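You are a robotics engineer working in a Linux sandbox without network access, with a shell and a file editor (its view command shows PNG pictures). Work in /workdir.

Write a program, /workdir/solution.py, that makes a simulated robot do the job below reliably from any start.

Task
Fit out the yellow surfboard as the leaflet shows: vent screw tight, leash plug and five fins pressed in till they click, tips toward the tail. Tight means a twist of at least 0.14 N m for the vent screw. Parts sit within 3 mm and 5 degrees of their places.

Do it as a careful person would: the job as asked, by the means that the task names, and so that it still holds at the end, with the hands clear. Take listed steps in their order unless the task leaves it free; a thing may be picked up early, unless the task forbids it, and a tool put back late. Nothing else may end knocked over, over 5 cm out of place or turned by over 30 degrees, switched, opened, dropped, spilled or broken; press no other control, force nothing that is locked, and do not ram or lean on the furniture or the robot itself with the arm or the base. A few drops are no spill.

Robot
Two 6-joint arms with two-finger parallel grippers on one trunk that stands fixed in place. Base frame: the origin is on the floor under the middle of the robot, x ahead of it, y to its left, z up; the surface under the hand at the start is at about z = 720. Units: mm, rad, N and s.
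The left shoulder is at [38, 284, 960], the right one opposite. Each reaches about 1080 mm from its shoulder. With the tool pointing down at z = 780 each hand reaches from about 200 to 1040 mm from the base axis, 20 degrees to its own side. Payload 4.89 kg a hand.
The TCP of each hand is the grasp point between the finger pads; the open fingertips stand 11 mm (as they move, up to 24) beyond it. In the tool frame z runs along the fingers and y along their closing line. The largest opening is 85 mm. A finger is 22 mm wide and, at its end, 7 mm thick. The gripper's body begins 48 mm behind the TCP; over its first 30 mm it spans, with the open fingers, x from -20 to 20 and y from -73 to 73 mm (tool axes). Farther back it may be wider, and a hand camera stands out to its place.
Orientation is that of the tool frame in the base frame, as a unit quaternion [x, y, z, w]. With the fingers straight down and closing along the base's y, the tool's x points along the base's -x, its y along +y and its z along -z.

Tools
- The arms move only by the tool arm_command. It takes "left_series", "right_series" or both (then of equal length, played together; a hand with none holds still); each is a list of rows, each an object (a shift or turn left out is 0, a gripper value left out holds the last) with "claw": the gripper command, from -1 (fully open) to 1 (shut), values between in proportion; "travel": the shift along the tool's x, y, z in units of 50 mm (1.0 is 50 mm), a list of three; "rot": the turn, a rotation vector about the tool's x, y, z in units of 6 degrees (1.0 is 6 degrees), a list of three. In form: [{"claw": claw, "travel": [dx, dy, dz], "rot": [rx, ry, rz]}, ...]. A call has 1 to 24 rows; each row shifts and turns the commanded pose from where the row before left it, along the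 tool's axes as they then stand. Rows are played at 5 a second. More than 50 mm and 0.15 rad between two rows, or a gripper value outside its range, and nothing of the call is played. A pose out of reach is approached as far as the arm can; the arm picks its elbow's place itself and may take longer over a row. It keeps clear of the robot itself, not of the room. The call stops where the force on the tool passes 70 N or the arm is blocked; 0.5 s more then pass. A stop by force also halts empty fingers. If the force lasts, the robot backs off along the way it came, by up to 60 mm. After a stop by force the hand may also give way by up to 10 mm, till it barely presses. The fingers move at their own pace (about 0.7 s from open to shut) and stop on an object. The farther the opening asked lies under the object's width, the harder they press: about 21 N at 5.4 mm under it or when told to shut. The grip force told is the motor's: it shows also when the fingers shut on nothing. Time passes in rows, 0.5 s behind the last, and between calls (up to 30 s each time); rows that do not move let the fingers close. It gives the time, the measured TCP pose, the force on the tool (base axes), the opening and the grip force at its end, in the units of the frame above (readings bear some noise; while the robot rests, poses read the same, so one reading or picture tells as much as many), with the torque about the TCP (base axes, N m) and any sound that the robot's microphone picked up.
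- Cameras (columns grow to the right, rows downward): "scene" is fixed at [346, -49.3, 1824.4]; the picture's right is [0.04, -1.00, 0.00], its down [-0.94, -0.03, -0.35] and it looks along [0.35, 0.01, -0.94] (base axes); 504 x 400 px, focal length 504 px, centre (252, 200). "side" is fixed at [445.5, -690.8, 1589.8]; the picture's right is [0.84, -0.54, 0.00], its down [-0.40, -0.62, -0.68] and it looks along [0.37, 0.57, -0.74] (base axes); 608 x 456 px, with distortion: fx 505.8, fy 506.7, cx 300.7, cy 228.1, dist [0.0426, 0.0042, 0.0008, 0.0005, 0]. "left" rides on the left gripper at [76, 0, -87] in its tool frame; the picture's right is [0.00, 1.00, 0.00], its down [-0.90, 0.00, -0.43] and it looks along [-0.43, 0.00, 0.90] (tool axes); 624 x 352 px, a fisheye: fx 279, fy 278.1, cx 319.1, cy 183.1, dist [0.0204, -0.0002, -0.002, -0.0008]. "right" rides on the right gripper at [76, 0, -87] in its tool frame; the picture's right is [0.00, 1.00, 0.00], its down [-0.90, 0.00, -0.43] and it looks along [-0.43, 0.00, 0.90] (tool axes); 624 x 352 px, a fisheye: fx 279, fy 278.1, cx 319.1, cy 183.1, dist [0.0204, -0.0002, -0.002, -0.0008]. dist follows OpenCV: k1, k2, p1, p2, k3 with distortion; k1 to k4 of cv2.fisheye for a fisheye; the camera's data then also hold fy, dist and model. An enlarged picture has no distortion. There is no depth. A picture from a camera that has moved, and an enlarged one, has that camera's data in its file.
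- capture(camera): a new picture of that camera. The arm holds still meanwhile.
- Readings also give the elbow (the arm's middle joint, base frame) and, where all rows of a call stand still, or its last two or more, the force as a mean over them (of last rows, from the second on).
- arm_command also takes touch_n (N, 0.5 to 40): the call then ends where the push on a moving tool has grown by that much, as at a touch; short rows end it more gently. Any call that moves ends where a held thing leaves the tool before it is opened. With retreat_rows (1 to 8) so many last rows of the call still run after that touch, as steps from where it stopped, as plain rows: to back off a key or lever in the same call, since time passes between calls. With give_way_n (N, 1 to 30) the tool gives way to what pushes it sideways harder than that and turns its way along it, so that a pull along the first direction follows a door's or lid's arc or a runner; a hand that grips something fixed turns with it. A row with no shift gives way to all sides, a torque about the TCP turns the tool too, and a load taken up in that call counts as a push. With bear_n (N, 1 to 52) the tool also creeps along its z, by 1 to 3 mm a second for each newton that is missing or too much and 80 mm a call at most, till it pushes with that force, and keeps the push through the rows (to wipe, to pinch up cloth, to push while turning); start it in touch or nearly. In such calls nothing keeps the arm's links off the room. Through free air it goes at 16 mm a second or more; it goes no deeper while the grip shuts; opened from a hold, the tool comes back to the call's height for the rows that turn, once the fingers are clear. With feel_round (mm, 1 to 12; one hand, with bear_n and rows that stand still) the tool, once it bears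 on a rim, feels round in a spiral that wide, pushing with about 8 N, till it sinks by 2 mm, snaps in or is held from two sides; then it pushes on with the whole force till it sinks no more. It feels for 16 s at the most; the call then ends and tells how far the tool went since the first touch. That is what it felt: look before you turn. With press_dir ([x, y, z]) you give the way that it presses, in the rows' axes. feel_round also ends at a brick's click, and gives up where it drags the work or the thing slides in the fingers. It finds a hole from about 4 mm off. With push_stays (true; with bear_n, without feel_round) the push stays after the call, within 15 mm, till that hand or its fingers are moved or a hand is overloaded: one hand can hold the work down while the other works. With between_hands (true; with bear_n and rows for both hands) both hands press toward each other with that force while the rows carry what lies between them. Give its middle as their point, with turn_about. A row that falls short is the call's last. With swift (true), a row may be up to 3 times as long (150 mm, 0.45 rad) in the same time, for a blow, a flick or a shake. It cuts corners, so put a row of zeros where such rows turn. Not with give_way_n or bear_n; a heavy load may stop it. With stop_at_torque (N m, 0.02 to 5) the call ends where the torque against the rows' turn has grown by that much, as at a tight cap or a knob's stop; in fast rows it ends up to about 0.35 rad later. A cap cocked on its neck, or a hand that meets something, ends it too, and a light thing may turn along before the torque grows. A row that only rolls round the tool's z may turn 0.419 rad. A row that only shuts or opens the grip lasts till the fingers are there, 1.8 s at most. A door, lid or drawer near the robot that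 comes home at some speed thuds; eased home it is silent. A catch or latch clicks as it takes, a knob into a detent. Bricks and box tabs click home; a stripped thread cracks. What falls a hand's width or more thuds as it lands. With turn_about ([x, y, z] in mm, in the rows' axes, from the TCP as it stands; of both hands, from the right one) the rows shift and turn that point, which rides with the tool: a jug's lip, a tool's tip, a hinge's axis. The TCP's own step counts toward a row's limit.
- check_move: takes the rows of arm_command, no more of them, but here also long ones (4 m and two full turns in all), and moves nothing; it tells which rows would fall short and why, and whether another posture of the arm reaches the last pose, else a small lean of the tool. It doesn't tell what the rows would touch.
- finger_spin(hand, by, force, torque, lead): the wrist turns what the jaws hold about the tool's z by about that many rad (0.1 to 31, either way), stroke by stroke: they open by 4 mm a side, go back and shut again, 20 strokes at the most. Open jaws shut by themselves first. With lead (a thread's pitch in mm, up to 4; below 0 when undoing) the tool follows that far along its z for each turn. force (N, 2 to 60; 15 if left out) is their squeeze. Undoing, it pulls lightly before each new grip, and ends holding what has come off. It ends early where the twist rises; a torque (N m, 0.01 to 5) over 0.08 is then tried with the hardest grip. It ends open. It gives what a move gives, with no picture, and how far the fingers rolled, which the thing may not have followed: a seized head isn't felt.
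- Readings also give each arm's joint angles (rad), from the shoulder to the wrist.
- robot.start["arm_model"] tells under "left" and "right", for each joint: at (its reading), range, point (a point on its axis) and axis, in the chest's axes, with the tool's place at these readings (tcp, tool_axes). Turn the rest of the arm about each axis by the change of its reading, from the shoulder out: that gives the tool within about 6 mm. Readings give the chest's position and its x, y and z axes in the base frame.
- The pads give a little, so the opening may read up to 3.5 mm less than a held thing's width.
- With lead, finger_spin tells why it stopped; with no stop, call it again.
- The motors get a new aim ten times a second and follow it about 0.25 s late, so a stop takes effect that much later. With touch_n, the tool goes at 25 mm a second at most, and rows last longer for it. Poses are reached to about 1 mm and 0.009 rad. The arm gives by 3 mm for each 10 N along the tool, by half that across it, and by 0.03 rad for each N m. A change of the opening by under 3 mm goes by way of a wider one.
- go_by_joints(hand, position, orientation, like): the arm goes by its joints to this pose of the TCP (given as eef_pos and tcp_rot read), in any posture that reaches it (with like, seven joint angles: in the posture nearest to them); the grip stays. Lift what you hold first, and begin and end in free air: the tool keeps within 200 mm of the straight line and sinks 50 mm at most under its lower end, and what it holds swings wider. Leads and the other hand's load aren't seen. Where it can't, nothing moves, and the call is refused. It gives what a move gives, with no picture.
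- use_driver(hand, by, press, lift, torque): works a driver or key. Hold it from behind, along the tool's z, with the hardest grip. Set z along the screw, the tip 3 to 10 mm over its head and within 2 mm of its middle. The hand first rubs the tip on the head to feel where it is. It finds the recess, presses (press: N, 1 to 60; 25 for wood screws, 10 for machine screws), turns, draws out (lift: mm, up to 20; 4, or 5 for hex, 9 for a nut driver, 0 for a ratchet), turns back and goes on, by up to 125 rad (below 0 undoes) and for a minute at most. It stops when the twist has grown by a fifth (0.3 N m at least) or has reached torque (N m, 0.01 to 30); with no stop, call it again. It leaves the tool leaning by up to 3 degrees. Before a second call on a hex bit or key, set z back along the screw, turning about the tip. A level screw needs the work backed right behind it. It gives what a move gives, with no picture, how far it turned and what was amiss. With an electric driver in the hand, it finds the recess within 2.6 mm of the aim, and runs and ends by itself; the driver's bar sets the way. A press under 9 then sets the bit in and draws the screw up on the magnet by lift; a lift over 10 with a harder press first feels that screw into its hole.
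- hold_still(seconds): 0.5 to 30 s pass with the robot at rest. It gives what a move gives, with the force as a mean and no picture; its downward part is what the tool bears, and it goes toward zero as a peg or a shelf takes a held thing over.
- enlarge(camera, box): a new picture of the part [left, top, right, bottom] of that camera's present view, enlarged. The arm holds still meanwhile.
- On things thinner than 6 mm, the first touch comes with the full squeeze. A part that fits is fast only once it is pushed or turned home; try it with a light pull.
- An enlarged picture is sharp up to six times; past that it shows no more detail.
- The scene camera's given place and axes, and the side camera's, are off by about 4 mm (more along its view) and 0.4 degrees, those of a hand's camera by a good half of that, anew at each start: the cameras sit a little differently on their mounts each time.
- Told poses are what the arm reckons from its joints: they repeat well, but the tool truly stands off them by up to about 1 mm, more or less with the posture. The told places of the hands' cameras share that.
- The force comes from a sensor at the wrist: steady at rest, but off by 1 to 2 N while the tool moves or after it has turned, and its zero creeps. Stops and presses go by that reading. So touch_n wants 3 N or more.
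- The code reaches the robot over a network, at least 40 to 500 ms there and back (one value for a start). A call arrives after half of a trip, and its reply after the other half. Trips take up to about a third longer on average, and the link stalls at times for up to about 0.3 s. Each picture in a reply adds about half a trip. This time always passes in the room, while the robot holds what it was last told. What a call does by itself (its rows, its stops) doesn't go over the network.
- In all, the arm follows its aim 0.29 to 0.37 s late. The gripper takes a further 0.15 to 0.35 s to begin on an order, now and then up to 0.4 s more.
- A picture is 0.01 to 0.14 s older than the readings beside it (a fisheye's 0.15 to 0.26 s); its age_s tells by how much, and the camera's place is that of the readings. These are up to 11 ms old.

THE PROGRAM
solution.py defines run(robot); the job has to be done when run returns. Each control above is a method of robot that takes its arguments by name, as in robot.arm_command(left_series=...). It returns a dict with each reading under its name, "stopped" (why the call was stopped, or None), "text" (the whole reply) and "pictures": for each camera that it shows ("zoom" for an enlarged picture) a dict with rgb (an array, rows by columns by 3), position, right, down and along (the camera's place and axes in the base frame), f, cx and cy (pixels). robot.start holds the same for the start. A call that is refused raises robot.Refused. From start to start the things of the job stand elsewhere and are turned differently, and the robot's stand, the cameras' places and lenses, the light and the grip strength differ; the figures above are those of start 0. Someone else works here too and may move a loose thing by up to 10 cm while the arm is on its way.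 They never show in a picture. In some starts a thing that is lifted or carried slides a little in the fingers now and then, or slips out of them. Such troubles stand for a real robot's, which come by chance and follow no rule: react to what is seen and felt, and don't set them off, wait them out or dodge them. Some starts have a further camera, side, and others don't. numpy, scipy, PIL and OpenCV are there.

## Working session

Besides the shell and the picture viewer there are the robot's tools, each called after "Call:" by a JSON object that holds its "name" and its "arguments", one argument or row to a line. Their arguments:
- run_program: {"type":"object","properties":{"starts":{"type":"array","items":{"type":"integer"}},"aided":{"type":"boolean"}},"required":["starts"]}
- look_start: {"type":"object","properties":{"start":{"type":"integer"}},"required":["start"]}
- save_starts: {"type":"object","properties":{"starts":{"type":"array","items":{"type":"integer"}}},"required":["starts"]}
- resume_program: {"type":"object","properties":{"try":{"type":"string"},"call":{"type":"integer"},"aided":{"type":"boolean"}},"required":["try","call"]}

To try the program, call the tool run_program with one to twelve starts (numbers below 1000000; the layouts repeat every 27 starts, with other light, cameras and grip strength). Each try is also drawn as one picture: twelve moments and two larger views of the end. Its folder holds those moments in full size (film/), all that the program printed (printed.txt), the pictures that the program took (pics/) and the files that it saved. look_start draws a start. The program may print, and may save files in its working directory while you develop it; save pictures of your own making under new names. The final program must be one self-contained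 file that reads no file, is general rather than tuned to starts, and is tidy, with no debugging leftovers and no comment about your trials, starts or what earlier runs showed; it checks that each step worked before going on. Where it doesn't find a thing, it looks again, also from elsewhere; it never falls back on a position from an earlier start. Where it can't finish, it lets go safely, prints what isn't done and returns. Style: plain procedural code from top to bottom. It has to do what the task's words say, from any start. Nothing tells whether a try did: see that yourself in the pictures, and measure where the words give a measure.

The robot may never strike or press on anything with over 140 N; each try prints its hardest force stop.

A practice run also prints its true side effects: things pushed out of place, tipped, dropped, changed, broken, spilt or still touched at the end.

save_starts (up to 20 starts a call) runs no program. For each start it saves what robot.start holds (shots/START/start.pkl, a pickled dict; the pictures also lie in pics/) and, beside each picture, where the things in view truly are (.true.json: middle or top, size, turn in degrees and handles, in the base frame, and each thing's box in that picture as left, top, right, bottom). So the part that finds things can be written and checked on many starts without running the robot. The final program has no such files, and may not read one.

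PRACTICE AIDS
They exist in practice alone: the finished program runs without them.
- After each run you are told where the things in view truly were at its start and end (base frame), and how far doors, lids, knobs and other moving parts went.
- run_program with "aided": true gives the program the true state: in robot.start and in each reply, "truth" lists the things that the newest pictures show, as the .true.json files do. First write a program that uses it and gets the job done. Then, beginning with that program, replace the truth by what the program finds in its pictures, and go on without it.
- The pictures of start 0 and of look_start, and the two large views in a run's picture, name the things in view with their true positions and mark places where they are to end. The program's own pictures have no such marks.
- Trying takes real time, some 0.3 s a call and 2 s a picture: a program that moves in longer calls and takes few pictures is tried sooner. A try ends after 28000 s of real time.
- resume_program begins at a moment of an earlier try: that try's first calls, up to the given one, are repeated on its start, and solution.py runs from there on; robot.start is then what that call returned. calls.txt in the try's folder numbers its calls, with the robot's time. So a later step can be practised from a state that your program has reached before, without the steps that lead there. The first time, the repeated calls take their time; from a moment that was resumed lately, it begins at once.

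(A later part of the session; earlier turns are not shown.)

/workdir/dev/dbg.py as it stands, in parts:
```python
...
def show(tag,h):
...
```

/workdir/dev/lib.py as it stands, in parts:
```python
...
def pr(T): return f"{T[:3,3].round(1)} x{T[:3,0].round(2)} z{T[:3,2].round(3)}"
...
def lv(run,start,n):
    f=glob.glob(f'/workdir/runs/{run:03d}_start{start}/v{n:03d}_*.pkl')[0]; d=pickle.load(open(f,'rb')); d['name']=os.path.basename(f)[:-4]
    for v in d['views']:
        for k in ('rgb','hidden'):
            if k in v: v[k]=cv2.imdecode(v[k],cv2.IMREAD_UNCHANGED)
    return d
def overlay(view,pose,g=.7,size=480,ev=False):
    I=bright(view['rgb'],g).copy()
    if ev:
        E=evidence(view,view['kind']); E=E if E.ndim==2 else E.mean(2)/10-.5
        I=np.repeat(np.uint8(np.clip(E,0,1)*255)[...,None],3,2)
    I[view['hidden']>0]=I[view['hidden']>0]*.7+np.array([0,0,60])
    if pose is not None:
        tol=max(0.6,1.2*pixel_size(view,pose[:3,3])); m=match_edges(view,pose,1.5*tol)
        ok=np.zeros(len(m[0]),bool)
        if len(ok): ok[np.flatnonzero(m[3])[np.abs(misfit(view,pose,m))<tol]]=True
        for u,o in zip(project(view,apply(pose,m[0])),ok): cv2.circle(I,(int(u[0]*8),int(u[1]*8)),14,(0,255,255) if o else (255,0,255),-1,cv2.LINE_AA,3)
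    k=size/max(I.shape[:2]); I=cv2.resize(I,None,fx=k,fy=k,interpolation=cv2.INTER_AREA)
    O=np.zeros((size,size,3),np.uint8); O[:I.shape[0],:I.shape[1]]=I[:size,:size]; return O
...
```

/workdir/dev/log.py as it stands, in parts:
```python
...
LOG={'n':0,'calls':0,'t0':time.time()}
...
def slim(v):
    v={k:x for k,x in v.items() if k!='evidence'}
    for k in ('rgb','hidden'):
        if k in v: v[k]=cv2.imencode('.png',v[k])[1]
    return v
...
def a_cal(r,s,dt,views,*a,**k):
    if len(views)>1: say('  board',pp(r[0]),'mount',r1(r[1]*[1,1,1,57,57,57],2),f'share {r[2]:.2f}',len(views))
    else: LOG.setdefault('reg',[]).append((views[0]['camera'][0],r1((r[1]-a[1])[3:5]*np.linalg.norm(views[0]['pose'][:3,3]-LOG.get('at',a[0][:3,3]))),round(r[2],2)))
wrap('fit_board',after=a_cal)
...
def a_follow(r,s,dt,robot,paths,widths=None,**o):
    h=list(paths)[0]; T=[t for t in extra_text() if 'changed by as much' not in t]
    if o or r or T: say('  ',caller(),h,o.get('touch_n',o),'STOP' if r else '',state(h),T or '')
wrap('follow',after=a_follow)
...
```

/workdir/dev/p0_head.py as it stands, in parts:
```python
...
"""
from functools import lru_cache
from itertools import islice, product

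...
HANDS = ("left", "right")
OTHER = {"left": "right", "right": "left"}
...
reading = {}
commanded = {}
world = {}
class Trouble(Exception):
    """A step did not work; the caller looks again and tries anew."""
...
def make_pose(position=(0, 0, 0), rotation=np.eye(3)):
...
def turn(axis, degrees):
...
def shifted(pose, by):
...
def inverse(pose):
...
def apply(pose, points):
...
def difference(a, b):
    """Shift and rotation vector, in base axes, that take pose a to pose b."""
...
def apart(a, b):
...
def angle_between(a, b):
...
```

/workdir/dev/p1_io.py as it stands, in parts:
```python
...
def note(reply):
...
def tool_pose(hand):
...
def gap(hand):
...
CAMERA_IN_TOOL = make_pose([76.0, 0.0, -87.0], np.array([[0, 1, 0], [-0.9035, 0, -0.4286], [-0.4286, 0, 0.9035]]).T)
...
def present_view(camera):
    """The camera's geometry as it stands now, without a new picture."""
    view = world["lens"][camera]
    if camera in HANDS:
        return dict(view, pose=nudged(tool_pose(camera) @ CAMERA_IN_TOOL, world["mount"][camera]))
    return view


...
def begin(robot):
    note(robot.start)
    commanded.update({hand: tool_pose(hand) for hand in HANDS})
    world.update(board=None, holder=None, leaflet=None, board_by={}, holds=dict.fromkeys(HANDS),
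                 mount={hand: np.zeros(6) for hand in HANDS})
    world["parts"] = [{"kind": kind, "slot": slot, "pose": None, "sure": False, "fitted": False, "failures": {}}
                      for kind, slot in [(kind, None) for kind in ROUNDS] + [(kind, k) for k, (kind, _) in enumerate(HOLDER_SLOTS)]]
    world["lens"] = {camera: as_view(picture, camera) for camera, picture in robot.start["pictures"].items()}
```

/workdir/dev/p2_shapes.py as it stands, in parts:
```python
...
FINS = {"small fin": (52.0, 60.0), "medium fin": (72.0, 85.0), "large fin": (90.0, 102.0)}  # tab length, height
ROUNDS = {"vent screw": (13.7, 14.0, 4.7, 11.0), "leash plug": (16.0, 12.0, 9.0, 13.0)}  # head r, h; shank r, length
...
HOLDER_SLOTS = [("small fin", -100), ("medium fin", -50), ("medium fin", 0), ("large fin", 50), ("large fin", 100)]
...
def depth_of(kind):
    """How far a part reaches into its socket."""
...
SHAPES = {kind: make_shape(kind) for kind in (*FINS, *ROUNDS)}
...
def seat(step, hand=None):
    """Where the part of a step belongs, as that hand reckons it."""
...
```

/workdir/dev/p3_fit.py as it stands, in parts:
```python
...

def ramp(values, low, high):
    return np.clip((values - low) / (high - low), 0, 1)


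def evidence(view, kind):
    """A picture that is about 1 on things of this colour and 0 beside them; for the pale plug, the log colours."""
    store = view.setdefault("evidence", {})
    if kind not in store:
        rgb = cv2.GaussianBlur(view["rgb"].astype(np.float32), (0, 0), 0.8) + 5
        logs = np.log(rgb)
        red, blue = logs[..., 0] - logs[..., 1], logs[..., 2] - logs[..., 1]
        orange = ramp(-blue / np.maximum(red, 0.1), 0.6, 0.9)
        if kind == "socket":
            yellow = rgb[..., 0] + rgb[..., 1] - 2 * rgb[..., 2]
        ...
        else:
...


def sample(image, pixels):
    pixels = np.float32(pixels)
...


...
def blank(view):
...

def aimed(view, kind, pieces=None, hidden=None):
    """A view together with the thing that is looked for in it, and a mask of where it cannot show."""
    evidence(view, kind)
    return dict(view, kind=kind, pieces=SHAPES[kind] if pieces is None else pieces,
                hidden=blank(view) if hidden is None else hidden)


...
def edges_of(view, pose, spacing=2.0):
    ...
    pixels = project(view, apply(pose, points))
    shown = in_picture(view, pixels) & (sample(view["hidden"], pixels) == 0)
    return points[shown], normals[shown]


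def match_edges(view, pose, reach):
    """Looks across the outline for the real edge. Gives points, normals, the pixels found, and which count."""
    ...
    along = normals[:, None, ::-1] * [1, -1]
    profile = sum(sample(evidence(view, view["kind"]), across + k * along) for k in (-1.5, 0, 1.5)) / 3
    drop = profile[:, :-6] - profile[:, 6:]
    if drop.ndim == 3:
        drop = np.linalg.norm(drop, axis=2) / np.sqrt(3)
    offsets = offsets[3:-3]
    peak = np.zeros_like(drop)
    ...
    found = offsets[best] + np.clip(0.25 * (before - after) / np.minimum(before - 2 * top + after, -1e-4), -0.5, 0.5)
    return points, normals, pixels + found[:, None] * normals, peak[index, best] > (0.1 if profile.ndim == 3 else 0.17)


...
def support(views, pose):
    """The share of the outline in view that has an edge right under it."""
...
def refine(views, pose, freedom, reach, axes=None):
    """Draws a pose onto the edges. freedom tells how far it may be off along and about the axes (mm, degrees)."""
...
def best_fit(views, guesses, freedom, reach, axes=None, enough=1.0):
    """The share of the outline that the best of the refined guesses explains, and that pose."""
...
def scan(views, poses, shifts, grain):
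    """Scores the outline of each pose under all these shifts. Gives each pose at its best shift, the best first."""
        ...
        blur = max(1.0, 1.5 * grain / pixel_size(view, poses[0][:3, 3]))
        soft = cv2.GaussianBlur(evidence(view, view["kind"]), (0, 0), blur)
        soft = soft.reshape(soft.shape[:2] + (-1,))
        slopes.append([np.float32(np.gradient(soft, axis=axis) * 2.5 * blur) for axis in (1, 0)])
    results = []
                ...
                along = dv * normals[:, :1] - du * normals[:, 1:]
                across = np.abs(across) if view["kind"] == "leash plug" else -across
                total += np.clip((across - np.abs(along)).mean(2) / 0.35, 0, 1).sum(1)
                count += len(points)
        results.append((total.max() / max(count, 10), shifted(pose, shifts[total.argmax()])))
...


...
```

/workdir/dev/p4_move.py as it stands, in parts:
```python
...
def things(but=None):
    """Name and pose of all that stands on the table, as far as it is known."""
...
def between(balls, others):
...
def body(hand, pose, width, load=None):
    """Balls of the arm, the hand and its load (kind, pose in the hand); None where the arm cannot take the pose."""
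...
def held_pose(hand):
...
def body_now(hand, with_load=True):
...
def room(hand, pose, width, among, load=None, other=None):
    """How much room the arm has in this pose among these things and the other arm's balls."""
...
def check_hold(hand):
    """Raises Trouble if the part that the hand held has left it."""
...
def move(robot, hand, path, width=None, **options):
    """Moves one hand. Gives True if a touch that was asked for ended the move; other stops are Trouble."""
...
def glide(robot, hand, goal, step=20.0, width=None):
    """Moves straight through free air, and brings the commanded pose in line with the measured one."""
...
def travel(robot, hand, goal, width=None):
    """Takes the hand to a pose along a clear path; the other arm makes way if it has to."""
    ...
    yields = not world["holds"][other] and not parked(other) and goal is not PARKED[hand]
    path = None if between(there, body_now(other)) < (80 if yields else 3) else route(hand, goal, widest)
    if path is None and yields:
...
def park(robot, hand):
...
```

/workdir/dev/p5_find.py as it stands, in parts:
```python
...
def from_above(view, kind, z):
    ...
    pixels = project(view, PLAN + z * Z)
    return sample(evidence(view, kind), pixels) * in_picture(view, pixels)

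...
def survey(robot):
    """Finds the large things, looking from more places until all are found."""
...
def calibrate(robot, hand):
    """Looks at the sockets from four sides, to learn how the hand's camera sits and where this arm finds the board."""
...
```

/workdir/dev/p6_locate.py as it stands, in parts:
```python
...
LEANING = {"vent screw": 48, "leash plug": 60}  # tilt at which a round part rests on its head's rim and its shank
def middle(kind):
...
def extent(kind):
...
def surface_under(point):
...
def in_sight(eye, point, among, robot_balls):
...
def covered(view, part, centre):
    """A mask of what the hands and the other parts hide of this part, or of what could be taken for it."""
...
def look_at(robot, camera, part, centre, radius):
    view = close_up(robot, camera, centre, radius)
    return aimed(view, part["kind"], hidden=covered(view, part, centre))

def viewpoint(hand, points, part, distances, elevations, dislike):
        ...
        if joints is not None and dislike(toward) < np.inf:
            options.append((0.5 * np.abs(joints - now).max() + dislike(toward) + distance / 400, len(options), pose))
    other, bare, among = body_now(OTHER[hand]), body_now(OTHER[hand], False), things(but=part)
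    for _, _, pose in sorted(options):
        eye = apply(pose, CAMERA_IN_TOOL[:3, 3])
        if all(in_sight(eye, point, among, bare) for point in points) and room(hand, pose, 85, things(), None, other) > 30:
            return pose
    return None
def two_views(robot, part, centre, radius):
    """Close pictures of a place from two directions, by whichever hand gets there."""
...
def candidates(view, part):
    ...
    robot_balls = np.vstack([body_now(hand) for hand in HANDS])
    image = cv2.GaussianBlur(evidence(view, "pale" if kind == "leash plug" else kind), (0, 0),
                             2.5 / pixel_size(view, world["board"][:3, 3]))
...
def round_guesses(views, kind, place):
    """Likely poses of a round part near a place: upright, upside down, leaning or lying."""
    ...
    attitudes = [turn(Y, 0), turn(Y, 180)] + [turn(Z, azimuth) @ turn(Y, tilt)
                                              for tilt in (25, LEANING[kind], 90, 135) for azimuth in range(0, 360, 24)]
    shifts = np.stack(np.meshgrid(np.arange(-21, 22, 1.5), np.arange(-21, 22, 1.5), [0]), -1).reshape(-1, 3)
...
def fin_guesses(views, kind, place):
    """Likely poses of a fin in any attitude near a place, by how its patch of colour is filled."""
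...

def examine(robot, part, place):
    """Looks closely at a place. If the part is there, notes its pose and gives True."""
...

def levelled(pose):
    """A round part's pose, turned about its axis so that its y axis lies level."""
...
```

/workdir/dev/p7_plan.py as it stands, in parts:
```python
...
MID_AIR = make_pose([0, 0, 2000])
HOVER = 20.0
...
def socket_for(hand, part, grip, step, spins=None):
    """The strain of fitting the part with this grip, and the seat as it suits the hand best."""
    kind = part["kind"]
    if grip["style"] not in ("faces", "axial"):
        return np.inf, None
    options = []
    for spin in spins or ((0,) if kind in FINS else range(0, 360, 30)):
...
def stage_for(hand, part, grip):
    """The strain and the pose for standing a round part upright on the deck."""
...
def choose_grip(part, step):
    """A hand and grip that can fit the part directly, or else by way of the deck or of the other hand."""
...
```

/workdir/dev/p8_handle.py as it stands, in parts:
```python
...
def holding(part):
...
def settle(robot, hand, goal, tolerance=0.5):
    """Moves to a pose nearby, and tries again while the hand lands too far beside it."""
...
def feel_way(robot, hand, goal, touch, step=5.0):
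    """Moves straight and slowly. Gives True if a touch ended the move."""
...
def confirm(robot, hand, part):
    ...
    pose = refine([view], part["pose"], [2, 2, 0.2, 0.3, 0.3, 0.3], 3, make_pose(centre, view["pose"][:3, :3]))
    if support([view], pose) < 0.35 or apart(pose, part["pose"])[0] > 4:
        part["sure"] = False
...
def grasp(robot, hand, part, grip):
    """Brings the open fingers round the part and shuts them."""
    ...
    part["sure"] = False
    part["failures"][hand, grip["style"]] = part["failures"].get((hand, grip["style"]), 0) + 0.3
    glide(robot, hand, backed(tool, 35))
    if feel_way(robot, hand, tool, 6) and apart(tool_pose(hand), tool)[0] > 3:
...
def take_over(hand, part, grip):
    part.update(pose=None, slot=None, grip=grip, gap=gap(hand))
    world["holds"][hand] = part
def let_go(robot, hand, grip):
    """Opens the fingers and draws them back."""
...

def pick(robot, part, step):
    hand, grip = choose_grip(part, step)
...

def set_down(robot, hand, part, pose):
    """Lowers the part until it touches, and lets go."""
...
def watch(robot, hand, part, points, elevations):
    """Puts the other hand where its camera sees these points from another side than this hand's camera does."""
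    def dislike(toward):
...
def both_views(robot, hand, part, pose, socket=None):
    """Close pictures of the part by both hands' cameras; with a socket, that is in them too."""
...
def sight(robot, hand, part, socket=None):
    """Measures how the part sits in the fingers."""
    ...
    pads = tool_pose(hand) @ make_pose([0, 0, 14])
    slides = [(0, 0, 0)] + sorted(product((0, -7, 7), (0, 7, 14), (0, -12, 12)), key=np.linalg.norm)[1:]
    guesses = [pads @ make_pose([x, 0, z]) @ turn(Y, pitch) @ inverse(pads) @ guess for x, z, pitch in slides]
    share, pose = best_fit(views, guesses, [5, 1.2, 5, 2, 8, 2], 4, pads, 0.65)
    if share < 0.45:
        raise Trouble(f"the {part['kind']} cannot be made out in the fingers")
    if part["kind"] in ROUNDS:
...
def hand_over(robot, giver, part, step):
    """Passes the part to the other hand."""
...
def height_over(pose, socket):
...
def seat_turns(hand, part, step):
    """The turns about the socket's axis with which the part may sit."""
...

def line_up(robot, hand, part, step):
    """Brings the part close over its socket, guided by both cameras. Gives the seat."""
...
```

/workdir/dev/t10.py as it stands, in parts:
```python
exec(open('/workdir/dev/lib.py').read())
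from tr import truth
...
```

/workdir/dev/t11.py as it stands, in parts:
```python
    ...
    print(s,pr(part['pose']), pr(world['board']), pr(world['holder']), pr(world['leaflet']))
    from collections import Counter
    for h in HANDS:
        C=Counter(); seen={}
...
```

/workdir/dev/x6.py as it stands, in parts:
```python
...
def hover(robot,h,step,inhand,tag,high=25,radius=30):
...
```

View /workdir/dev/m1.png

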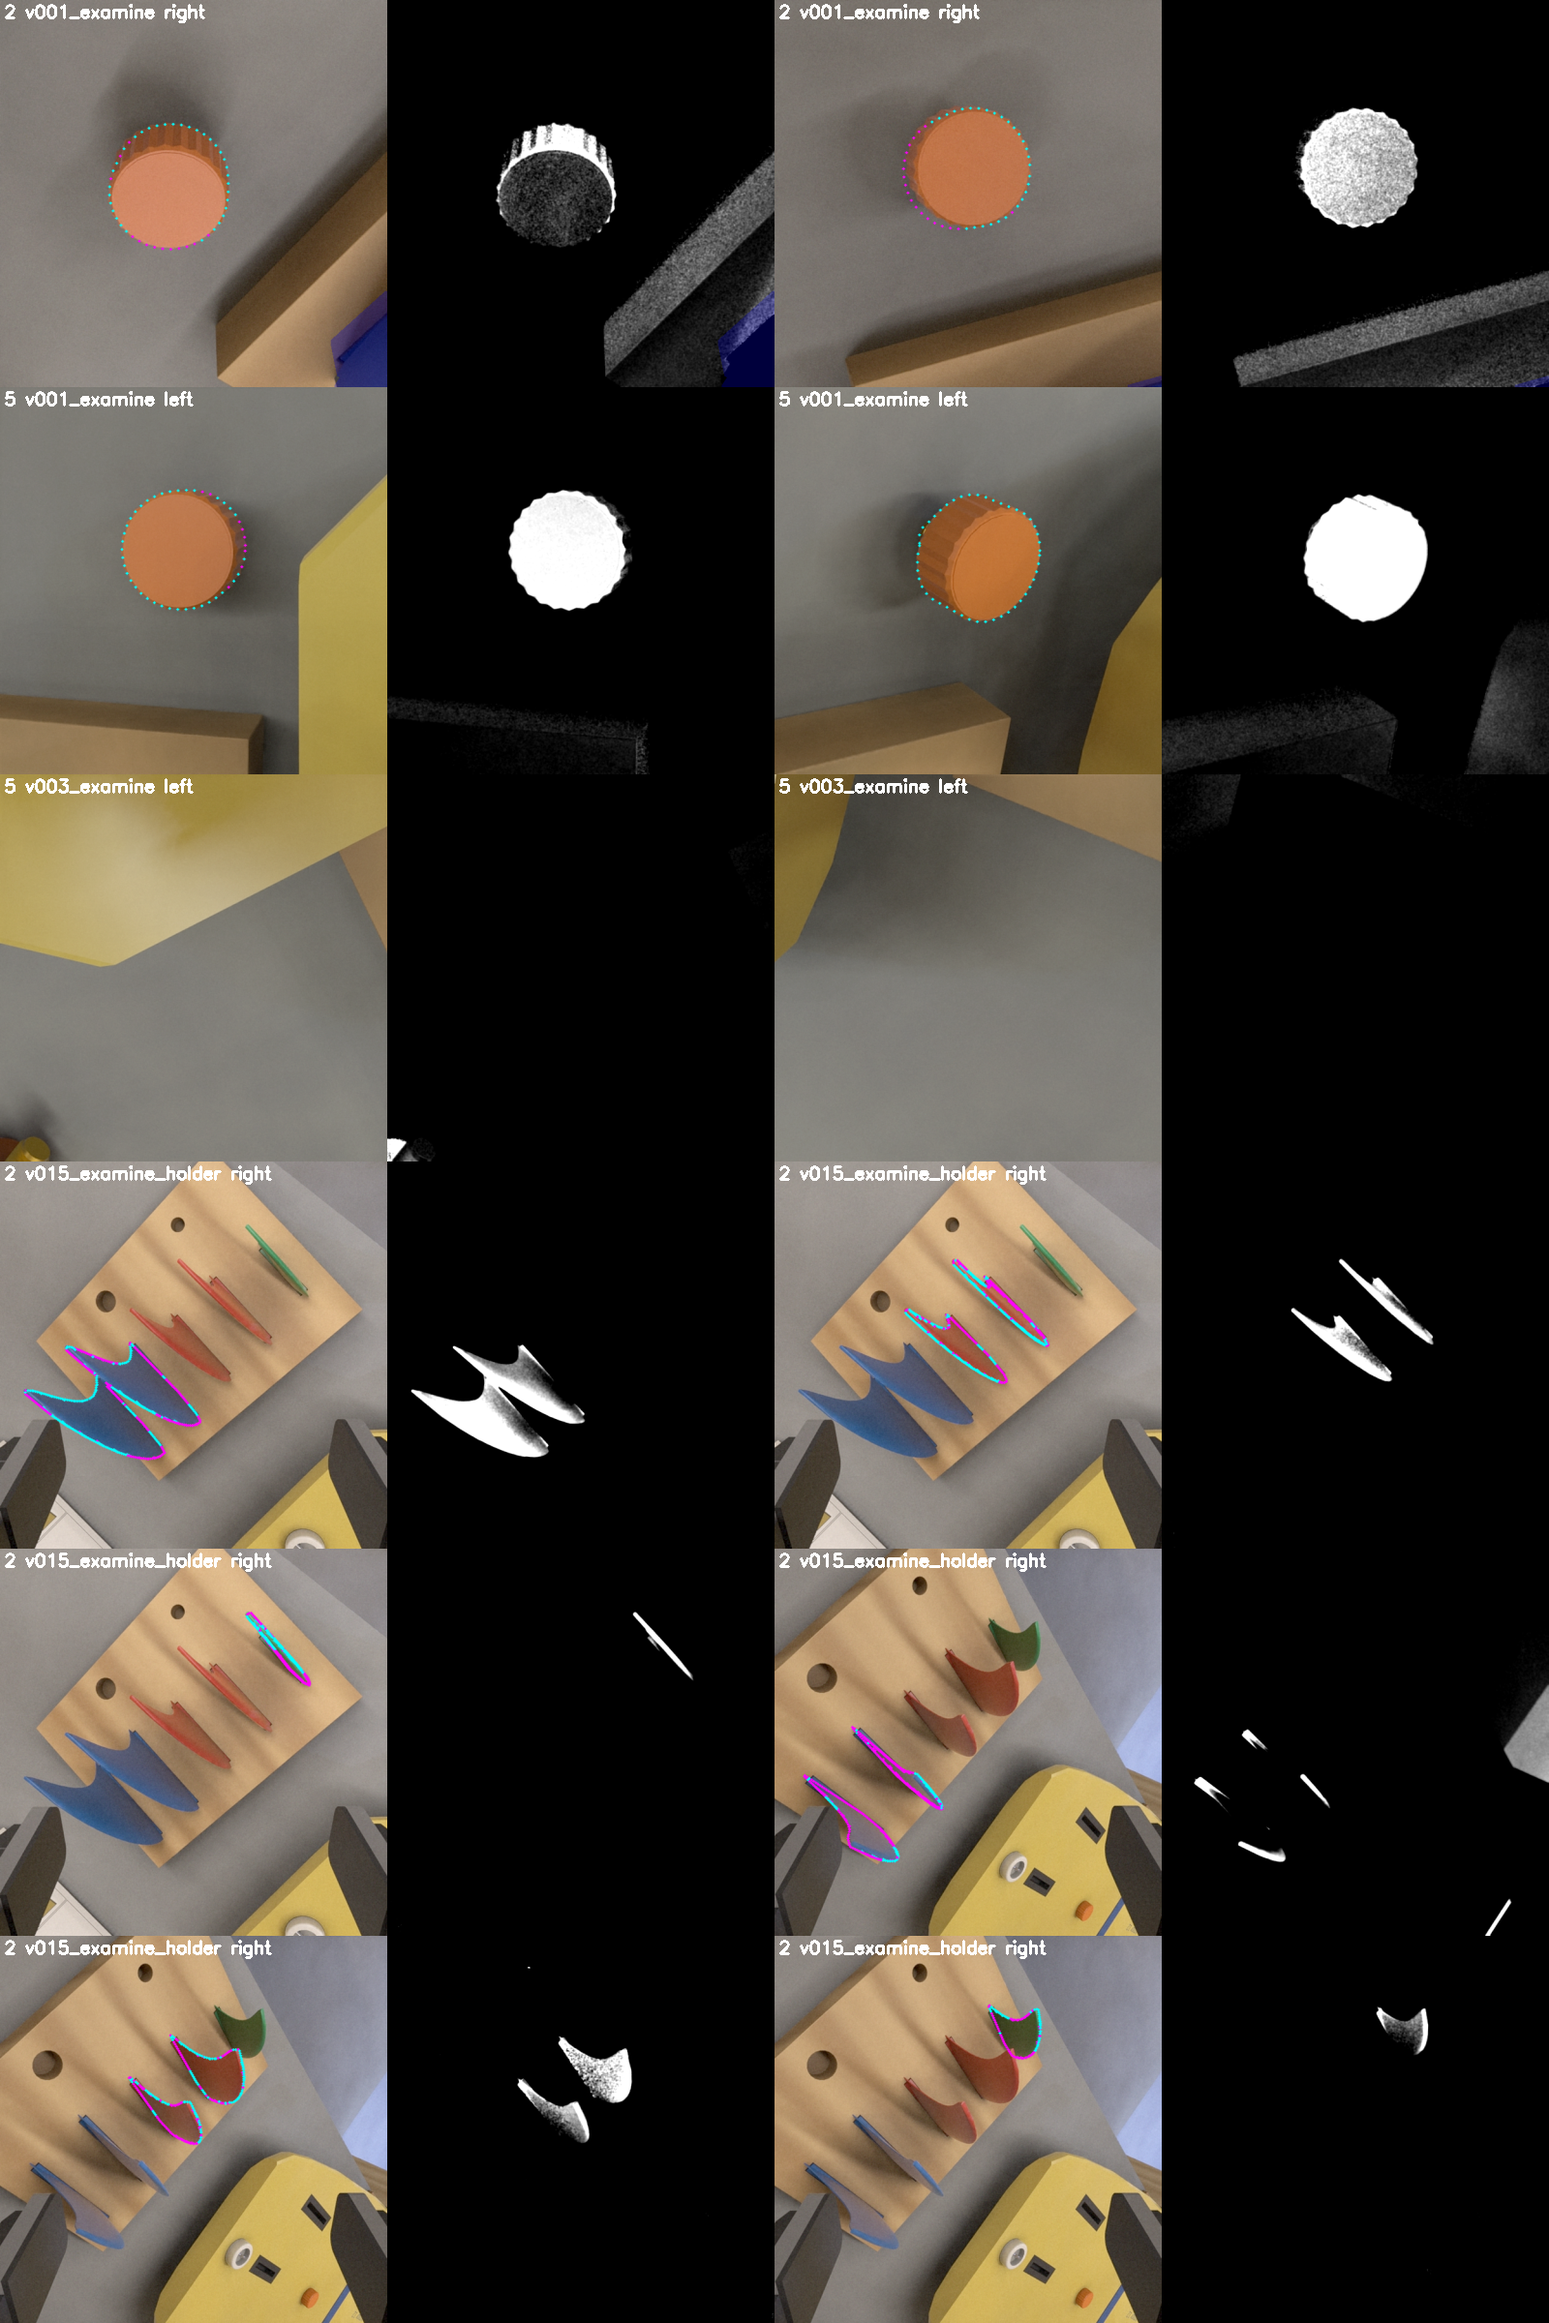

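```bash
cd /workdir && python3 - <<'E'
p='dev/p3_fit.py'; s=open(p).read()
a=s.index('def evidence'); b=s.index('def sample')
s=s[:a]+'''def log_colours(view):
    return np.log(cv2.GaussianBlur(view["rgb"].astype(np.float32), (0, 0), 0.8) + 5)


def evidence(view, kind):
    """A picture that is about 1 on things of this colour and 0 beside them; for pale things, their brightness."""
    logs = log_colours(view)
    red, blue = logs[..., 0] - logs[..., 1], logs[..., 2] - logs[..., 1]
    orange, yellow = ramp(-blue / np.maximum(red, 0.1), 0.6, 0.9), ramp(-blue - 2.4 * red, 0, 0.15)
    return np.float32({"board": ramp(-blue, 0.45, 0.75) * yellow,
                       "holder": ramp(red, 0.12, 0.24) * ramp(-blue, 0.2, 0.4) * (1 - yellow),
                       "vent screw": ramp(red, 0.27, 0.62) * orange,
                       "small fin": ramp(-red, 0, 0.3) * ramp(-blue, 0, 0.25),
                       "medium fin": ramp(red, 0.35, 0.75) * (1 - orange),
                       "large fin": ramp(blue - red, 0.15, 0.55) * ramp(blue, 0, 0.2)}.get(kind, 2 * logs.min(axis=2)))


def contrast(view, kind):
    """Three layers in which any edge shows, and a fourth that is higher on this thing than beside it."""
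    logs = log_colours(view)
    if kind == "socket":
        yellow = np.exp(logs) @ [1, 1, -2]
        return np.float32(np.dstack([0 * logs, -yellow / max(np.percentile(yellow, 90), 40)]))
    return np.float32(np.dstack([logs * (1.45 if kind == "leash plug" else PLAIN), logs @ TINTS[kind]]))


'''+s[b:]
s=s.replace('''def ramp(''','''PLAIN = 0.8
TINTS = {"vent screw": [1.5, -1, -0.5], "leash plug": [0, 0, 0], "small fin": [-1.3, 1.3, 0], "medium fin": [1.3, -1.3, 0],
         "large fin": [-0.7, 0, 0.7]}


def ramp(''',1)
s=s.replace('''def aimed(view, kind, pieces=None, hidden=None):
    """A view together with the thing that is looked for in it, and a mask of where it cannot show."""
    evidence(view, kind)
    return dict(view, kind=kind, pieces=SHAPES[kind] if pieces is None else pieces,
                hidden=blank(view) if hidden is None else hidden)''','''def aimed(view, kind, pieces=None, hidden=None, floor=0.0):
    """A view together with the thing that is looked for in it. It cannot show in the hidden mask or under the floor."""
    return dict(view, kind=kind, pieces=SHAPES[kind] if pieces is None else pieces, contrast=contrast(view, kind),
                hidden=blank(view) if hidden is None else hidden, floor=floor)''')
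s=s.replace('''(sample(view["hidden"], pixels) == 0)
''','''(sample(view["hidden"], pixels) == 0) & (apply(pose, points)[:, 2] > view["floor"])
''')
s=s.replace('''    profile = sum(sample(evidence(view, view["kind"]), across + k * along) for k in (-1.5, 0, 1.5)) / 3
    drop = profile[:, :-6] - profile[:, 6:]
    if drop.ndim == 3:
        drop = np.linalg.norm(drop, axis=2) / np.sqrt(3)
''','''    profile = sum(sample(view["contrast"], across + k * along) for k in (-1.5, 0, 1.5)) / 3
    drop = strength(profile[:, :-6] - profile[:, 6:])
''')
s=s.replace("peak[index, best] > (0.1 if profile.ndim == 3 else 0.17)","peak[index, best] > 0.11")
s=s.replace('''def match_edges''','''def strength(drop):
    """How much like the thing's edge a drop in the contrast layers is."""
    return np.linalg.norm(drop[..., :3], axis=-1) + drop[..., 3]


def match_edges''')
s=s.replace('''        soft = cv2.GaussianBlur(evidence(view, view["kind"]), (0, 0), blur)
        soft = soft.reshape(soft.shape[:2] + (-1,))
''','''        soft = cv2.GaussianBlur(view["contrast"], (0, 0), blur)
''')
s=s.replace('''                across = np.abs(across) if view["kind"] == "leash plug" else -across
                total += np.clip((across - np.abs(along)).mean(2) / 0.35, 0, 1).sum(1)
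''','''                total += np.clip((strength(-across) - np.linalg.norm(along, axis=-1)) / 0.35, 0, 1).sum(1)
''')
open(p,'w').write(s)
p='dev/p5_find.py'; s=open(p).read()
open(p,'w').write(s)
p='dev/p6_locate.py'; s=open(p).read()
s=s.replace('''hidden=covered(view, part, centre))''','''None, covered(view, part, centre), surface_under(centre) - 1.5)''')
s=s.replace('''evidence(view, "pale" if kind == "leash plug" else kind)''','''evidence(view, kind)''')
s=s.replace('''for tilt in (25, LEANING[kind], 90, 135) for azimuth in range(0, 360, 24)]''','''for tilt in (LEANING[kind], 90) for azimuth in range(0, 360, 15)]''')
a=s.index('def examine(robot'); b=s.index('def levelled')
s=s[:a]+'''def measure(views, part, place):
    """The pose of a part near a place that fits the views best, and the share of its outline that they bear out."""
    kind, before = part["kind"], [] if part["pose"] is None else [part["pose"]]
    if kind in FINS:
        return best_fit(views, before + fin_guesses(views, kind, place), [15] * 6, 8, enough=0.8)
    guesses = round_guesses(views, kind, place)
    settled = best_fit(views, guesses, [4, 4, 2, 0.3, 0.3, 12], 3, make_pose(place))
    propped = best_fit(views, before + guesses, [4, 4, 4, 20, 20, 0], 4)
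    return propped if propped[0] > settled[0] + 0.15 else settled


def examine(robot, part, place):
    """Looks closely at a place. If the part is there, notes its pose and gives True."""
    share, pose = measure(two_views(robot, part, place, extent(part["kind"]) + 25), part, place)
    if share > 0.55:
        part.update(pose=pose if part["kind"] in FINS else levelled(pose), sure=True)
    return share > 0.55


'''+s[b:]
open(p,'w').write(s)
p='dev/lib.py'; s=open(p).read()
s=s.replace('''    return d
def overlay(view,pose''','''        if 'kind' in v: v['contrast']=contrast(v,v['kind']); v.setdefault('floor',780.5 if 'inspect' in f else 0)
    return d
def overlay(view,pose''')
s=s.replace('''E=evidence(view,view['kind']); E=E if E.ndim==2 else E.mean(2)/10-.5''','''E=evidence(view,view['kind'])''')
open(p,'w').write(s)
p='dev/log.py'; s=open(p).read()
s=s.replace("if k!='evidence'}\n    for k in ('rgb'","if k!='contrast'}\n    for k in ('rgb'")
open(p,'w').write(s)
E
cat > dev/t12.py <<'E'
exec(open('/workdir/dev/lib.py').read())
def allv(run,start,pat=''):
    return [int(os.path.basename(f)[1:4]) for f in sorted(glob.glob(f'/workdir/runs/{run:03d}_start{start}/v*{pat}*.pkl'))]
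if __name__=='__main__':
  for st in (2,5):
    for n in allv(19,st):
        if n>{2:32,5:25}[st]: continue
        d=lv(19,st,n); V=d['views']; k=V[0]['kind']; g=d['guesses'][0] if d['guesses'] else None; tag=d['name'][5:]
        if g is None: continue
        if tag=='sight':
            pads=d['args'][2]; sh,P=best_fit(V,[g],[5,.8,5,1,8,1],4,pads)
            print(st,d['name'],k,f"{d['result'][0]:.2f}->{sh:.2f}",[round(support([v],P),2) for v in V],difference(g,P)[0].round(1),np.degrees(difference(g,P)[1]).round(1))
        elif tag=='confirm':
            c=apply(g,middle(k)); V[0]['floor']=741 if k in FINS else 0; P=refine(V,g,[2,2,.2,.3,.3,.3],3,make_pose(c,V[0]['pose'][:3,:3]))
            print(st,d['name'],k,f"{d['result'][0]:.2f}->{support(V,P):.2f}",difference(g,P)[0].round(1), 'off10',round(support(V,refine(V,shifted(g,[8,9,0]),[2,2,.2,.3,.3,.3],3,make_pose(c,V[0]['pose'][:3,:3]))),2))
        elif tag=='examine' and k in ROUNDS:
            c=apply(g,middle(k)); world.update(board=MID_AIR if c[2]<770 else make_pose([c[0]+100,c[1],782]),holder=make_pose([5000,0,0])); world['board']=make_pose([5000,0,0]) if c[2]<770 else world['board']
            sh,P=measure(V,dict(kind=k,pose=None),c+[4,-5,0]); print(st,d['name'],k,f"{d['result'][0]:.2f}->{sh:.2f}",apply(P,[0,0,1.5 if k=='vent screw' else -.5]).round(1),round(angle_between(P[:3,2],Z),1))
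        else:
            sh,P=best_fit(V,d['guesses'],*d['args'],**d['kw']); print(st,d['name'],k,f"{d['result'][0]:.2f}->{sh:.2f}",pr(P)[:60],difference(g,P)[0].round(1),np.degrees(difference(g,P)[1]).round(1))
E
python3 dev/t12.py
```

```text
2 v001_examine vent screw 0.63->0.94 [ 887.8 -135.2  732.8] 0.0
2 v002_confirm vent screw 0.56->0.73 [ 1.4 -0.3  0.2] off10 0.08
2 v003_examine vent screw 0.91->0.91 [709.2  70.4 795.6] 89.9
2 v004_confirm vent screw 0.76->0.76 [0.2 0.5 0.2] off10 0.18
2 v005_examine vent screw 0.94->0.89 [723.5  76.5 795.3] 0.1
2 v006_confirm vent screw 0.92->0.92 [-0.  -0.2 -0. ] off10 0.08
2 v007_sight vent screw 0.81->0.81 [np.float64(0.85), np.float64(0.64)] [ 0.1  0.  -0.3] [ 0.1 -1.5  0. ]
2 v008_sight vent screw 0.82->0.88 [np.float64(0.88), np.float64(0.7)] [0.3 0.2 0. ] [ 0.  -0.3 -0. ]
2 v009_inspect vent screw 0.85->0.95 [779.6 269.8 781.1] x[ 1. -0. -0.] z[0.   0.01 1.  ] [ 0.6  0.1 -1. ] [-0.7 -0.  -0.1]
2 v010_examine leash plug 0.97->0.97 [616.   54.4 733. ] 0.1
2 v011_confirm leash plug 0.96->0.96 [0.7 0.7 0.3] off10 0.53
2 v012_sight leash plug 0.94->0.94 [np.float64(0.8), np.float64(0.95)] [ 1.6  1.7 -2.2] [0.7 0.  0. ]
2 v013_sight leash plug 0.91->0.91 [np.float64(0.72), np.float64(0.94)] [-0.1 -0.2  0.2] [ 0.3 -0.2 -0. ]
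2 v014_inspect leash plug 0.89->0.97 [780.4  32.9 779.9] x[-0.  1.  0.] z[-0.01 -0.    1.  ] [-0.1  0.3 -1.3] [ 0.1 -0.4  0. ]
2 v015_examine_holder large fin 0.48->0.68 [ 713.1 -169.5  740.5] x[-0.13 -0.99  0.  ] z[0. 0. 1.] [ 3.1 -4.5 -1.5] [-0.1  0.   0.7]
2 v016_confirm small fin 0.49->0.96 [ 0.1 -0.1  0.1] off10 0.34
2 v017_sight small fin 0.72->0.93 [np.float64(0.91), np.float64(0.92)] [-0.7 -0.1  1.3] [-0.  -0.3  0.4]
2 v018_sight small fin 0.76->0.92 [np.float64(0.88), np.float64(0.93)] [-0.5  0.4  0.1] [ 0.   0.7 -0.2]
2 v019_inspect small fin 0.65->0.94 [779.1 115.2 782. ] x[-0.01 -1.    0.01] z[0.   0.01 1.  ] [ 0.   0.4 -0.2] [-0.6  0.2 -0.7]
2 v020_confirm medium fin 0.76->0.94 [ 0.1  0.2 -0.2] off10 0.17
2 v021_sight medium fin 0.63->0.79 [np.float64(0.84), np.float64(0.7)] [-0.1  0.1  1.2] [-0.3 -0.5 -0.1]
2 v022_sight medium fin 0.58->0.90 [np.float64(0.83), np.float64(0.96)] [-0.9 -0.5 -0.9] [-0.4  0.  -0.1]
2 v023_inspect medium fin 0.64->0.85 [876.7 145.1 781.7] x[-0.   -1.    0.01] z[0.01 0.01 1.  ] [-0.4  0.4 -0.5] [-0.8  0.6 -0.3]
2 v024_confirm medium fin 0.68->0.94 [-0.1  0.6 -0.5] off10 0.13
2 v025_sight medium fin 0.56->0.84 [np.float64(0.88), np.float64(0.77)] [-0.  -1.7  2.1] [-0.6 -0.8  0.1]
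2 v026_sight medium fin 0.61->0.88 [np.float64(0.82), np.float64(0.93)] [ 0.8  0.6 -0.2] [ 0.3 -0.4  0.2]
2 v027_inspect medium fin 0.54->0.87 [680.9 144.5 781.8] x[-0.   -1.    0.02] z[0.01 0.02 1.  ] [-0.1 -0.3 -0.4] [-0.9  0.3 -0.2]
2 v028_confirm large fin 0.47->0.90 [ 0.1  1.2 -1. ] off10 0.02
2 v029_sight large fin 0.51->0.77 [np.float64(0.76), np.float64(0.76)] [-0.2 -1.6  1.5] [-0.4 -0.8 -0.7]
2 v030_sight large fin 0.54->0.85 [np.float64(0.75), np.float64(0.96)] [-0.4 -0.1  1. ] [ 0.5 -0.6 -0.1]
2 v031_inspect large fin 0.50->0.81 [923.5 269.6 780.7] x[ 0.01 -1.    0.02] z[0.01 0.02 1.  ] [-0.6 -0.2 -1.5] [-1.   0.4  0.3]
2 v032_confirm large fin 0.32->0.79 [-1.2 -0.8  0.4] off10 0.51
5 v001_examine vent screw 0.87->0.96 [628.2  69.4 733.3] 0.0
5 v002_confirm vent screw 0.54->0.92 [ 0.  -0.3  0.1] off10 0.15
5 v003_examine vent screw 0.00->0.07 [631.1  62.1 733.9] 90.0
5 v004_examine vent screw 0.77->0.89 [550.1  35.6 733.8] 90.0
5 v005_confirm vent screw 0.88->0.92 [0.1 0.2 0.4] off10 0.37
5 v006_examine vent screw 0.95->0.95 [690.3 299.  795. ] 0.0
5 v007_confirm vent screw 0.92->0.90 [-0.1  0.2 -0.1] off10 0.08
5 v008_sight vent screw 0.79->0.86 [np.float64(0.87), np.float64(0.7)] [-0.6  0.9 -0.4] [ 0.1 -0.5  0. ]
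5 v009_sight vent screw 0.82->0.88 [np.float64(0.87), np.float64(0.73)] [ 0.2 -0.1  0. ] [-0.2 -0.2 -0. ]
5 v010_inspect vent screw 0.69->0.78 [731.4 371.2 780.9] x[ 1.    0.01 -0.01] z[0.01 0.02 1.  ] [ 0.5 -0.2 -1.3] [-1.4  0.4  0. ]
5 v011_examine leash plug 0.98->0.98 [ 636.8 -203.4  731.3] 0.0
5 v012_confirm leash plug 0.96->0.96 [0.  0.2 0.1] off10 0.14
5 v013_sight leash plug 0.90->0.89 [np.float64(0.67), np.float64(0.94)] [ 1.2 -0.2 -0.3] [-0.3 -0.6 -0. ]
5 v014_sight leash plug 0.78->0.77 [np.float64(0.56), np.float64(0.95)] [ 0.2 -1.   0.8] [ 0.5 -0.1 -0. ]
5 v015_inspect leash plug 0.80->0.87 [731.1 131.8 780.1] x[ 0.  1. -0.] z[-0.01  0.    1.  ] [ 0.2  0.1 -0.7] [-0.1 -0.4 -0. ]
5 v016_examine_holder small fin 0.55->0.72 [794.8 -13.3 742. ] x[-0.03 -1.    0.  ] z[0. 0. 1.] [-0.2  1.7  0. ] [-0.1  0.   1.4]
5 v017_confirm small fin 0.54->0.97 [ 0.1 -0.1  0.2] off10 0.16
5 v018_sight small fin 0.73->0.93 [np.float64(0.91), np.float64(0.93)] [ 1.1 -1.2 -0.4] [ 0.   0.5 -0.2]
5 v019_sight small fin 0.74->0.92 [np.float64(0.88), np.float64(0.94)] [-0.3  0.1 -0.2] [-0.1  0.2  0. ]
5 v020_inspect small fin 0.65->0.94 [731.5 217.  781.8] x[-0.   -1.   -0.01] z[-0.   -0.01  1.   [ 0.3  0.5 -0.4] [ 0.3 -0.2 -0.3]
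5 v021_confirm medium fin 0.65->0.94 [ 0.2 -0.4  0.4] off10 0.34
5 v022_sight medium fin 0.48->0.90 [np.float64(0.91), np.float64(0.87)] [ 0.1 -0.7 -0.1] [ 0.2  1.1 -0.6]
5 v023_sight medium fin 0.46->0.91 [np.float64(0.92), np.float64(0.88)] [ 1.1 -0.1  0.6] [ 0.5 -0.6 -0.9]
5 v024_inspect medium fin 0.39->0.83 [828.8 247.2 782.9] x[ 0. -1. -0.] z[ 0.01 -0.    1.  ] [-0.4  0.5  0.7] [ 0.1  0.5 -0.1]
5 v025_examine medium fin 0.33->0.39 [822.6 221.2 795.8] x[0.33 0.92 0.22] z[ 0.06 -0.25  0.97] [ -6.4 -14.4 -59.7] [ -25.1 -169.7   33.3]
```

```bash
cd /workdir && python3 - <<'E'
p='dev/p1_io.py'; s=open(p).read()
a=s.index('    world["parts"] = ['); b=s.index('    world["lens"]')
s=s[:a]+'''    stock = [(kind, None) for kind in ROUNDS] + [(kind, slot) for slot, (kind, _) in enumerate(HOLDER_SLOTS)]
    world["parts"] = [{"kind": kind, "slot": slot, "pose": None, "sure": False, "fast": False, "fitted": False,
                       "tried": Counter()} for kind, slot in stock]
'''+s[b:]
open(p,'w').write(s)
p='dev/p0_head.py'; s=open(p).read()
s=s.replace("from functools","from collections import Counter\nfrom functools").replace("import islice, product","import product")
open(p,'w').write(s)

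p='dev/p4_move.py'; s=open(p).read()
s=s.replace("(80 if yields else 3)","(25 if yields else 3)")
open(p,'w').write(s)

p='dev/p6_locate.py'; s=open(p).read()
s=s.replace('''            options.append((0.5 * np.abs(joints - now).max() + dislike(toward) + distance / 400, len(options), pose))
''','''            cost = 0.5 * np.abs(joints - now).max() + dislike(toward) + distance / 400 + 0.2 * part["tried"][azimuth]
            options.append((cost, len(options), azimuth, pose))
''')
s=s.replace('''    for _, _, pose in sorted(options):
        eye = apply(pose, CAMERA_IN_TOOL[:3, 3])
        if all(in_sight(eye, point, among, bare) for point in points) and room(hand, pose, 85, things(), None, other) > 30:
''','''    for _, _, azimuth, pose in sorted(options):
        eye = apply(pose, CAMERA_IN_TOOL[:3, 3])
        if all(in_sight(eye, point, among, bare) for point in points) and room(hand, pose, 85, things(), None, other) > 40:
            part["tried"][azimuth] += 1
''')
open(p,'w').write(s)

p='dev/p7_plan.py'; s=open(p).read()
s=s.replace('''part["failures"].get((hand, grip["style"]), 0)''','''0.3 * part["tried"][hand, grip["style"]]''')
s=s.replace('''    if grip["style"] not in ("faces", "axial"):
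        return np.inf, None
''','''    crooked = np.linalg.norm(inverse(grip["pose"])[:2, 3]) > 2.5 or angle_between(grip["pose"][:3, 2], -Z) > 5
    if grip["style"] not in ("faces", "axial") or (kind == "vent screw" and crooked):
        return np.inf, None
''')
open(p,'w').write(s)

p='dev/p8_handle.py'; s=open(p).read()
s=s.replace('''support([view], pose) < 0.35''','''support([view], pose) < 0.5''')
s=s.replace('''    part["failures"][hand, grip["style"]] = part["failures"].get((hand, grip["style"]), 0) + 0.3
''','''    part["tried"][hand, grip["style"]] += 1
''')
s=s.replace("part.update(pose=None, slot=None, grip=grip, gap=gap(hand))","part.update(pose=None, slot=None, fast=False, grip=grip, gap=gap(hand))")
a=s.index('def pick('); b=s.index('def set_down')
s=s[:a]+'''def reach_for(robot, part, step):
    """Grasps a part where it rests. Gives the hand and the grip."""
    hand, grip = choose_grip(part, step)
    if between(body(hand, part["pose"] @ grip["pose"], grip["open"]), body_now(OTHER[hand])) < 90:
        park(robot, OTHER[hand])
    grasp(robot, hand, part, grip)
    return hand, grip


def pick(robot, part, step):
    hand, grip = reach_for(robot, part, step)
    if feel_way(robot, hand, shifted(commanded[hand], 25 * Z), 15):
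        let_go(robot, hand, grip)
        raise Trouble(f"the {part['kind']} does not come free")
    take_over(hand, part, grip)
    check_hold(hand)


'''+s[b:]
a=s.index('    slides = ['); b=s.index('    if share < 0.45:\n        raise Trouble(f"the {part[\'kind\']} cannot be made out in the fingers')
s=s[:a]+'''    freedom = [5, 0.8, 5, 1, 8, 1] if grip["style"] == "faces" or part["kind"] in ROUNDS else [5, 5, 5, 8, 15, 8]
    share, pose = best_fit(views, [guess], freedom, 4, pads)
    if share < 0.7:
        pivots = [pads @ turn(Y, pitch) @ inverse(pads) @ guess for pitch in range(-90, 91, 5)]
        slides = np.array([[x, 0, z] for x in np.arange(-21, 22, 1.5) for z in np.arange(-12, 31, 1.5)]) @ pads[:3, :3].T
        share, pose = best_fit(views, [guess] + scan(views, pivots, slides, 1.0)[:5], freedom, 4, pads)
'''+s[b:]
s=s.replace('''    if share < 0.45:
        raise Trouble(f"the {part['kind']} cannot be made out in the fingers")''','''    if share < 0.55:
        raise Trouble(f"the {part['kind']} cannot be made out in the fingers")''')
a=s.index('def line_up')
s=s[:a]+'''def hover(robot, hand, part, socket):
    """Holds the part over its socket, with the other hand's camera looking on."""
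    travel(robot, hand, shifted(socket, (depth_of(part["kind"]) + HOVER) * Z) @ part["grip"]["pose"])
    watch(robot, hand, part, socket[:3, 3] + np.outer([3, HOVER], Z), (25, 35, 48))


def line_up(robot, hand, part, step):
    """Brings the part close over its socket, guided by both cameras. Gives the seat."""
    socket = socket_for(hand, part, part["grip"], step)[1]
    hover(robot, hand, part, socket)
    for lift, tolerance in ((HOVER / 2, 2.0), (3, 0.5)):
        sight(robot, hand, part, socket)
        cost, socket = socket_for(hand, part, part["grip"], step, seat_turns(hand, part, step))
        if cost == np.inf:
            part["grip"]["style"] = "slid"
            raise Trouble(f"the {part['kind']} sits badly in the fingers")
        goal = shifted(socket, (depth_of(part["kind"]) + lift) * Z) @ part["grip"]["pose"]
        if apart(tool_pose(hand), goal)[1] > 15:
            hover(robot, hand, part, socket)
        settle(robot, hand, goal, tolerance)
    return socket


def enter(robot, hand, part, socket):
    """Lowers the part into its socket, feeling for the opening if it lands on the rim."""
    depth = depth_of(part["kind"])
    rim = depth - {"vent screw": 1.4, "leash plug": 3}.get(part["kind"], 6)
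    feel_way(robot, hand, shifted(commanded[hand], -(depth + 6) * Z), 4, 1.5)
    if height_over(held_pose(hand), socket) > rim:
        move(robot, hand, [commanded[hand]] * 5, bear_n=9, feel_round=4, press_dir=(-tool_pose(hand)[2, :3]).tolist())
    if height_over(held_pose(hand), socket) > rim:
        glide(robot, hand, shifted(commanded[hand], HOVER * Z))
        raise Trouble(f"the {part['kind']} does not find its socket")


def press(robot, hand, part, socket, clicks):
    """Presses down ever harder until a further click is heard. Gives whether it was."""
    for push in (18, 28, 38):
        if reading["clicks"] == clicks:
            way = max(height_over(tool_pose(hand) @ inverse(part["grip"]["pose"]), socket), -3) + 3 + 0.55 * push
            feel_way(robot, hand, shifted(commanded[hand], -way * Z), push, 1.5)
    move(robot, hand, [tool_pose(hand)] * 2)
    return reading["clicks"] > clicks


def tighten(robot, hand):
    """Turns the screw between the fingers. Gives whether it got tight."""
    for _ in range(4):
        text = note(robot.finger_spin(hand=hand, by=20, lead=1.5, torque=0.2))["text"]
        commanded[hand] = tool_pose(hand)
        if "torque asked for" in text or "hold nothing" in text:
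            break
    return "torque asked for" in text


def withdraw(robot, hand, part, grip, socket):
    """Lets go of a part in its socket and measures how it sits there."""
    part.update(pose=socket, sure=False)
    let_go(robot, hand, grip)
    guesses = [shifted(socket, share * depth_of(part["kind"]) * Z) for share in (0, 0.4, 0.8)]
    share, pose = best_fit(both_views(robot, hand, part, socket, socket), guesses, [1, 1, 4, 1.5, 3, 0.7], 3, enough=0.8)
    if share > 0.6:
        part.update(pose=pose, sure=True)


def insert(robot, hand, part, step):
    """Fits the part that the hand holds."""
    socket = line_up(robot, hand, part, step)
    clicks = reading["clicks"]
    enter(robot, hand, part, socket)
    part["fast"] = tighten(robot, hand) if part["kind"] == "vent screw" else press(robot, hand, part, socket, clicks)
    withdraw(robot, hand, part, part["grip"], socket)


def retighten(robot, part, step):
    """Goes on with a screw that stands in its thread."""
    hand, grip = reach_for(robot, part, step)
    part["fast"] = tighten(robot, hand)
    withdraw(robot, hand, part, grip, seat(step, hand))


def in_socket(part, step, height):
    """Whether the part stands straight in its socket, no higher than this."""
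    for hand in HANDS:
        off = inverse(seat(step, hand)) @ part["pose"]
        askew = apart(off, np.eye(4))[1] if part["kind"] in FINS else angle_between(off[:3, 2], Z)
        if np.hypot(*off[:2, 3]) < 2.5 and off[2, 3] < height and askew < 5:
            return True
    return False
'''
open(p,'w').write(s)
E
cat > dev/p9_run.py <<'E'


# ---------------------------------------------------------------- the job

def advance(robot, part, step):
    """Does the next thing that brings the part nearer to being fitted."""
    hand = holding(part)
    if hand is None:
        (locate if part["slot"] is None else locate_in_holder)(robot, part)
        if part["fast"] and in_socket(part, step, 2):
            part["fitted"] = True
        elif part["kind"] == "vent screw" and in_socket(part, step, 10):
            retighten(robot, part, step)
        else:
            pick(robot, part, step)
    elif socket_for(hand, part, part["grip"], step)[0] < np.inf:
        insert(robot, hand, part, step)
    else:
        place = stage_for(hand, part, part["grip"])[1]
        if place is None:
            hand_over(robot, hand, part, step)
        else:
            set_down(robot, hand, part, place)


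def prepare(robot):
    survey(robot)
    for hand in HANDS:
        calibrate(robot, hand)


def run(robot):
    begin(robot)
    prepare(robot)
    for step, part in enumerate(world["parts"]):
        troubles = 0
        for _ in range(14):
            try:
                advance(robot, part, step)
            except Trouble as trouble:
                troubles += 1
                print(f"{part['kind']}: {trouble}; trying anew")
            if part["fitted"] or troubles > 3:
                break
        if not part["fitted"]:
            break
    for hand in HANDS:
        park(robot, hand)
    print([part["fitted"] for part in world["parts"]])
E
sed -i "s/round(r\[2\],2)))/round(float(r[2]),2)))/; s/o.get('touch_n',o)/o.get('touch_n','FEEL' if o else '')/" dev/log.py
cat >> dev/log.py <<'E'
_run2=run
def run(robot):
    try: _run2(robot)
    finally: print('\n'*3+' '*3000+'\nRESULT',[int(p['fitted']) for p in world['parts']],'real',round(time.time()-LOG['t0']))
E
dev/mk log; python3 dev/t10.py 5
```

```text
1842 solution.py
[1717, 1267, 1093, 1056, 1056] 3.853140115737915
5  L:axial c0.1 t0+0.0+0.0| R:axial c0.1 t0+0.0+0.0| L:c1.3 t30+0.0+0.0| L:c0.9 t15+0.0+0.0| L:c1.1 t15+0.1+0.0| L:c0.8 t15+0.0+0.0| L:c0.7 t30+0.0+0.0 2s
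```

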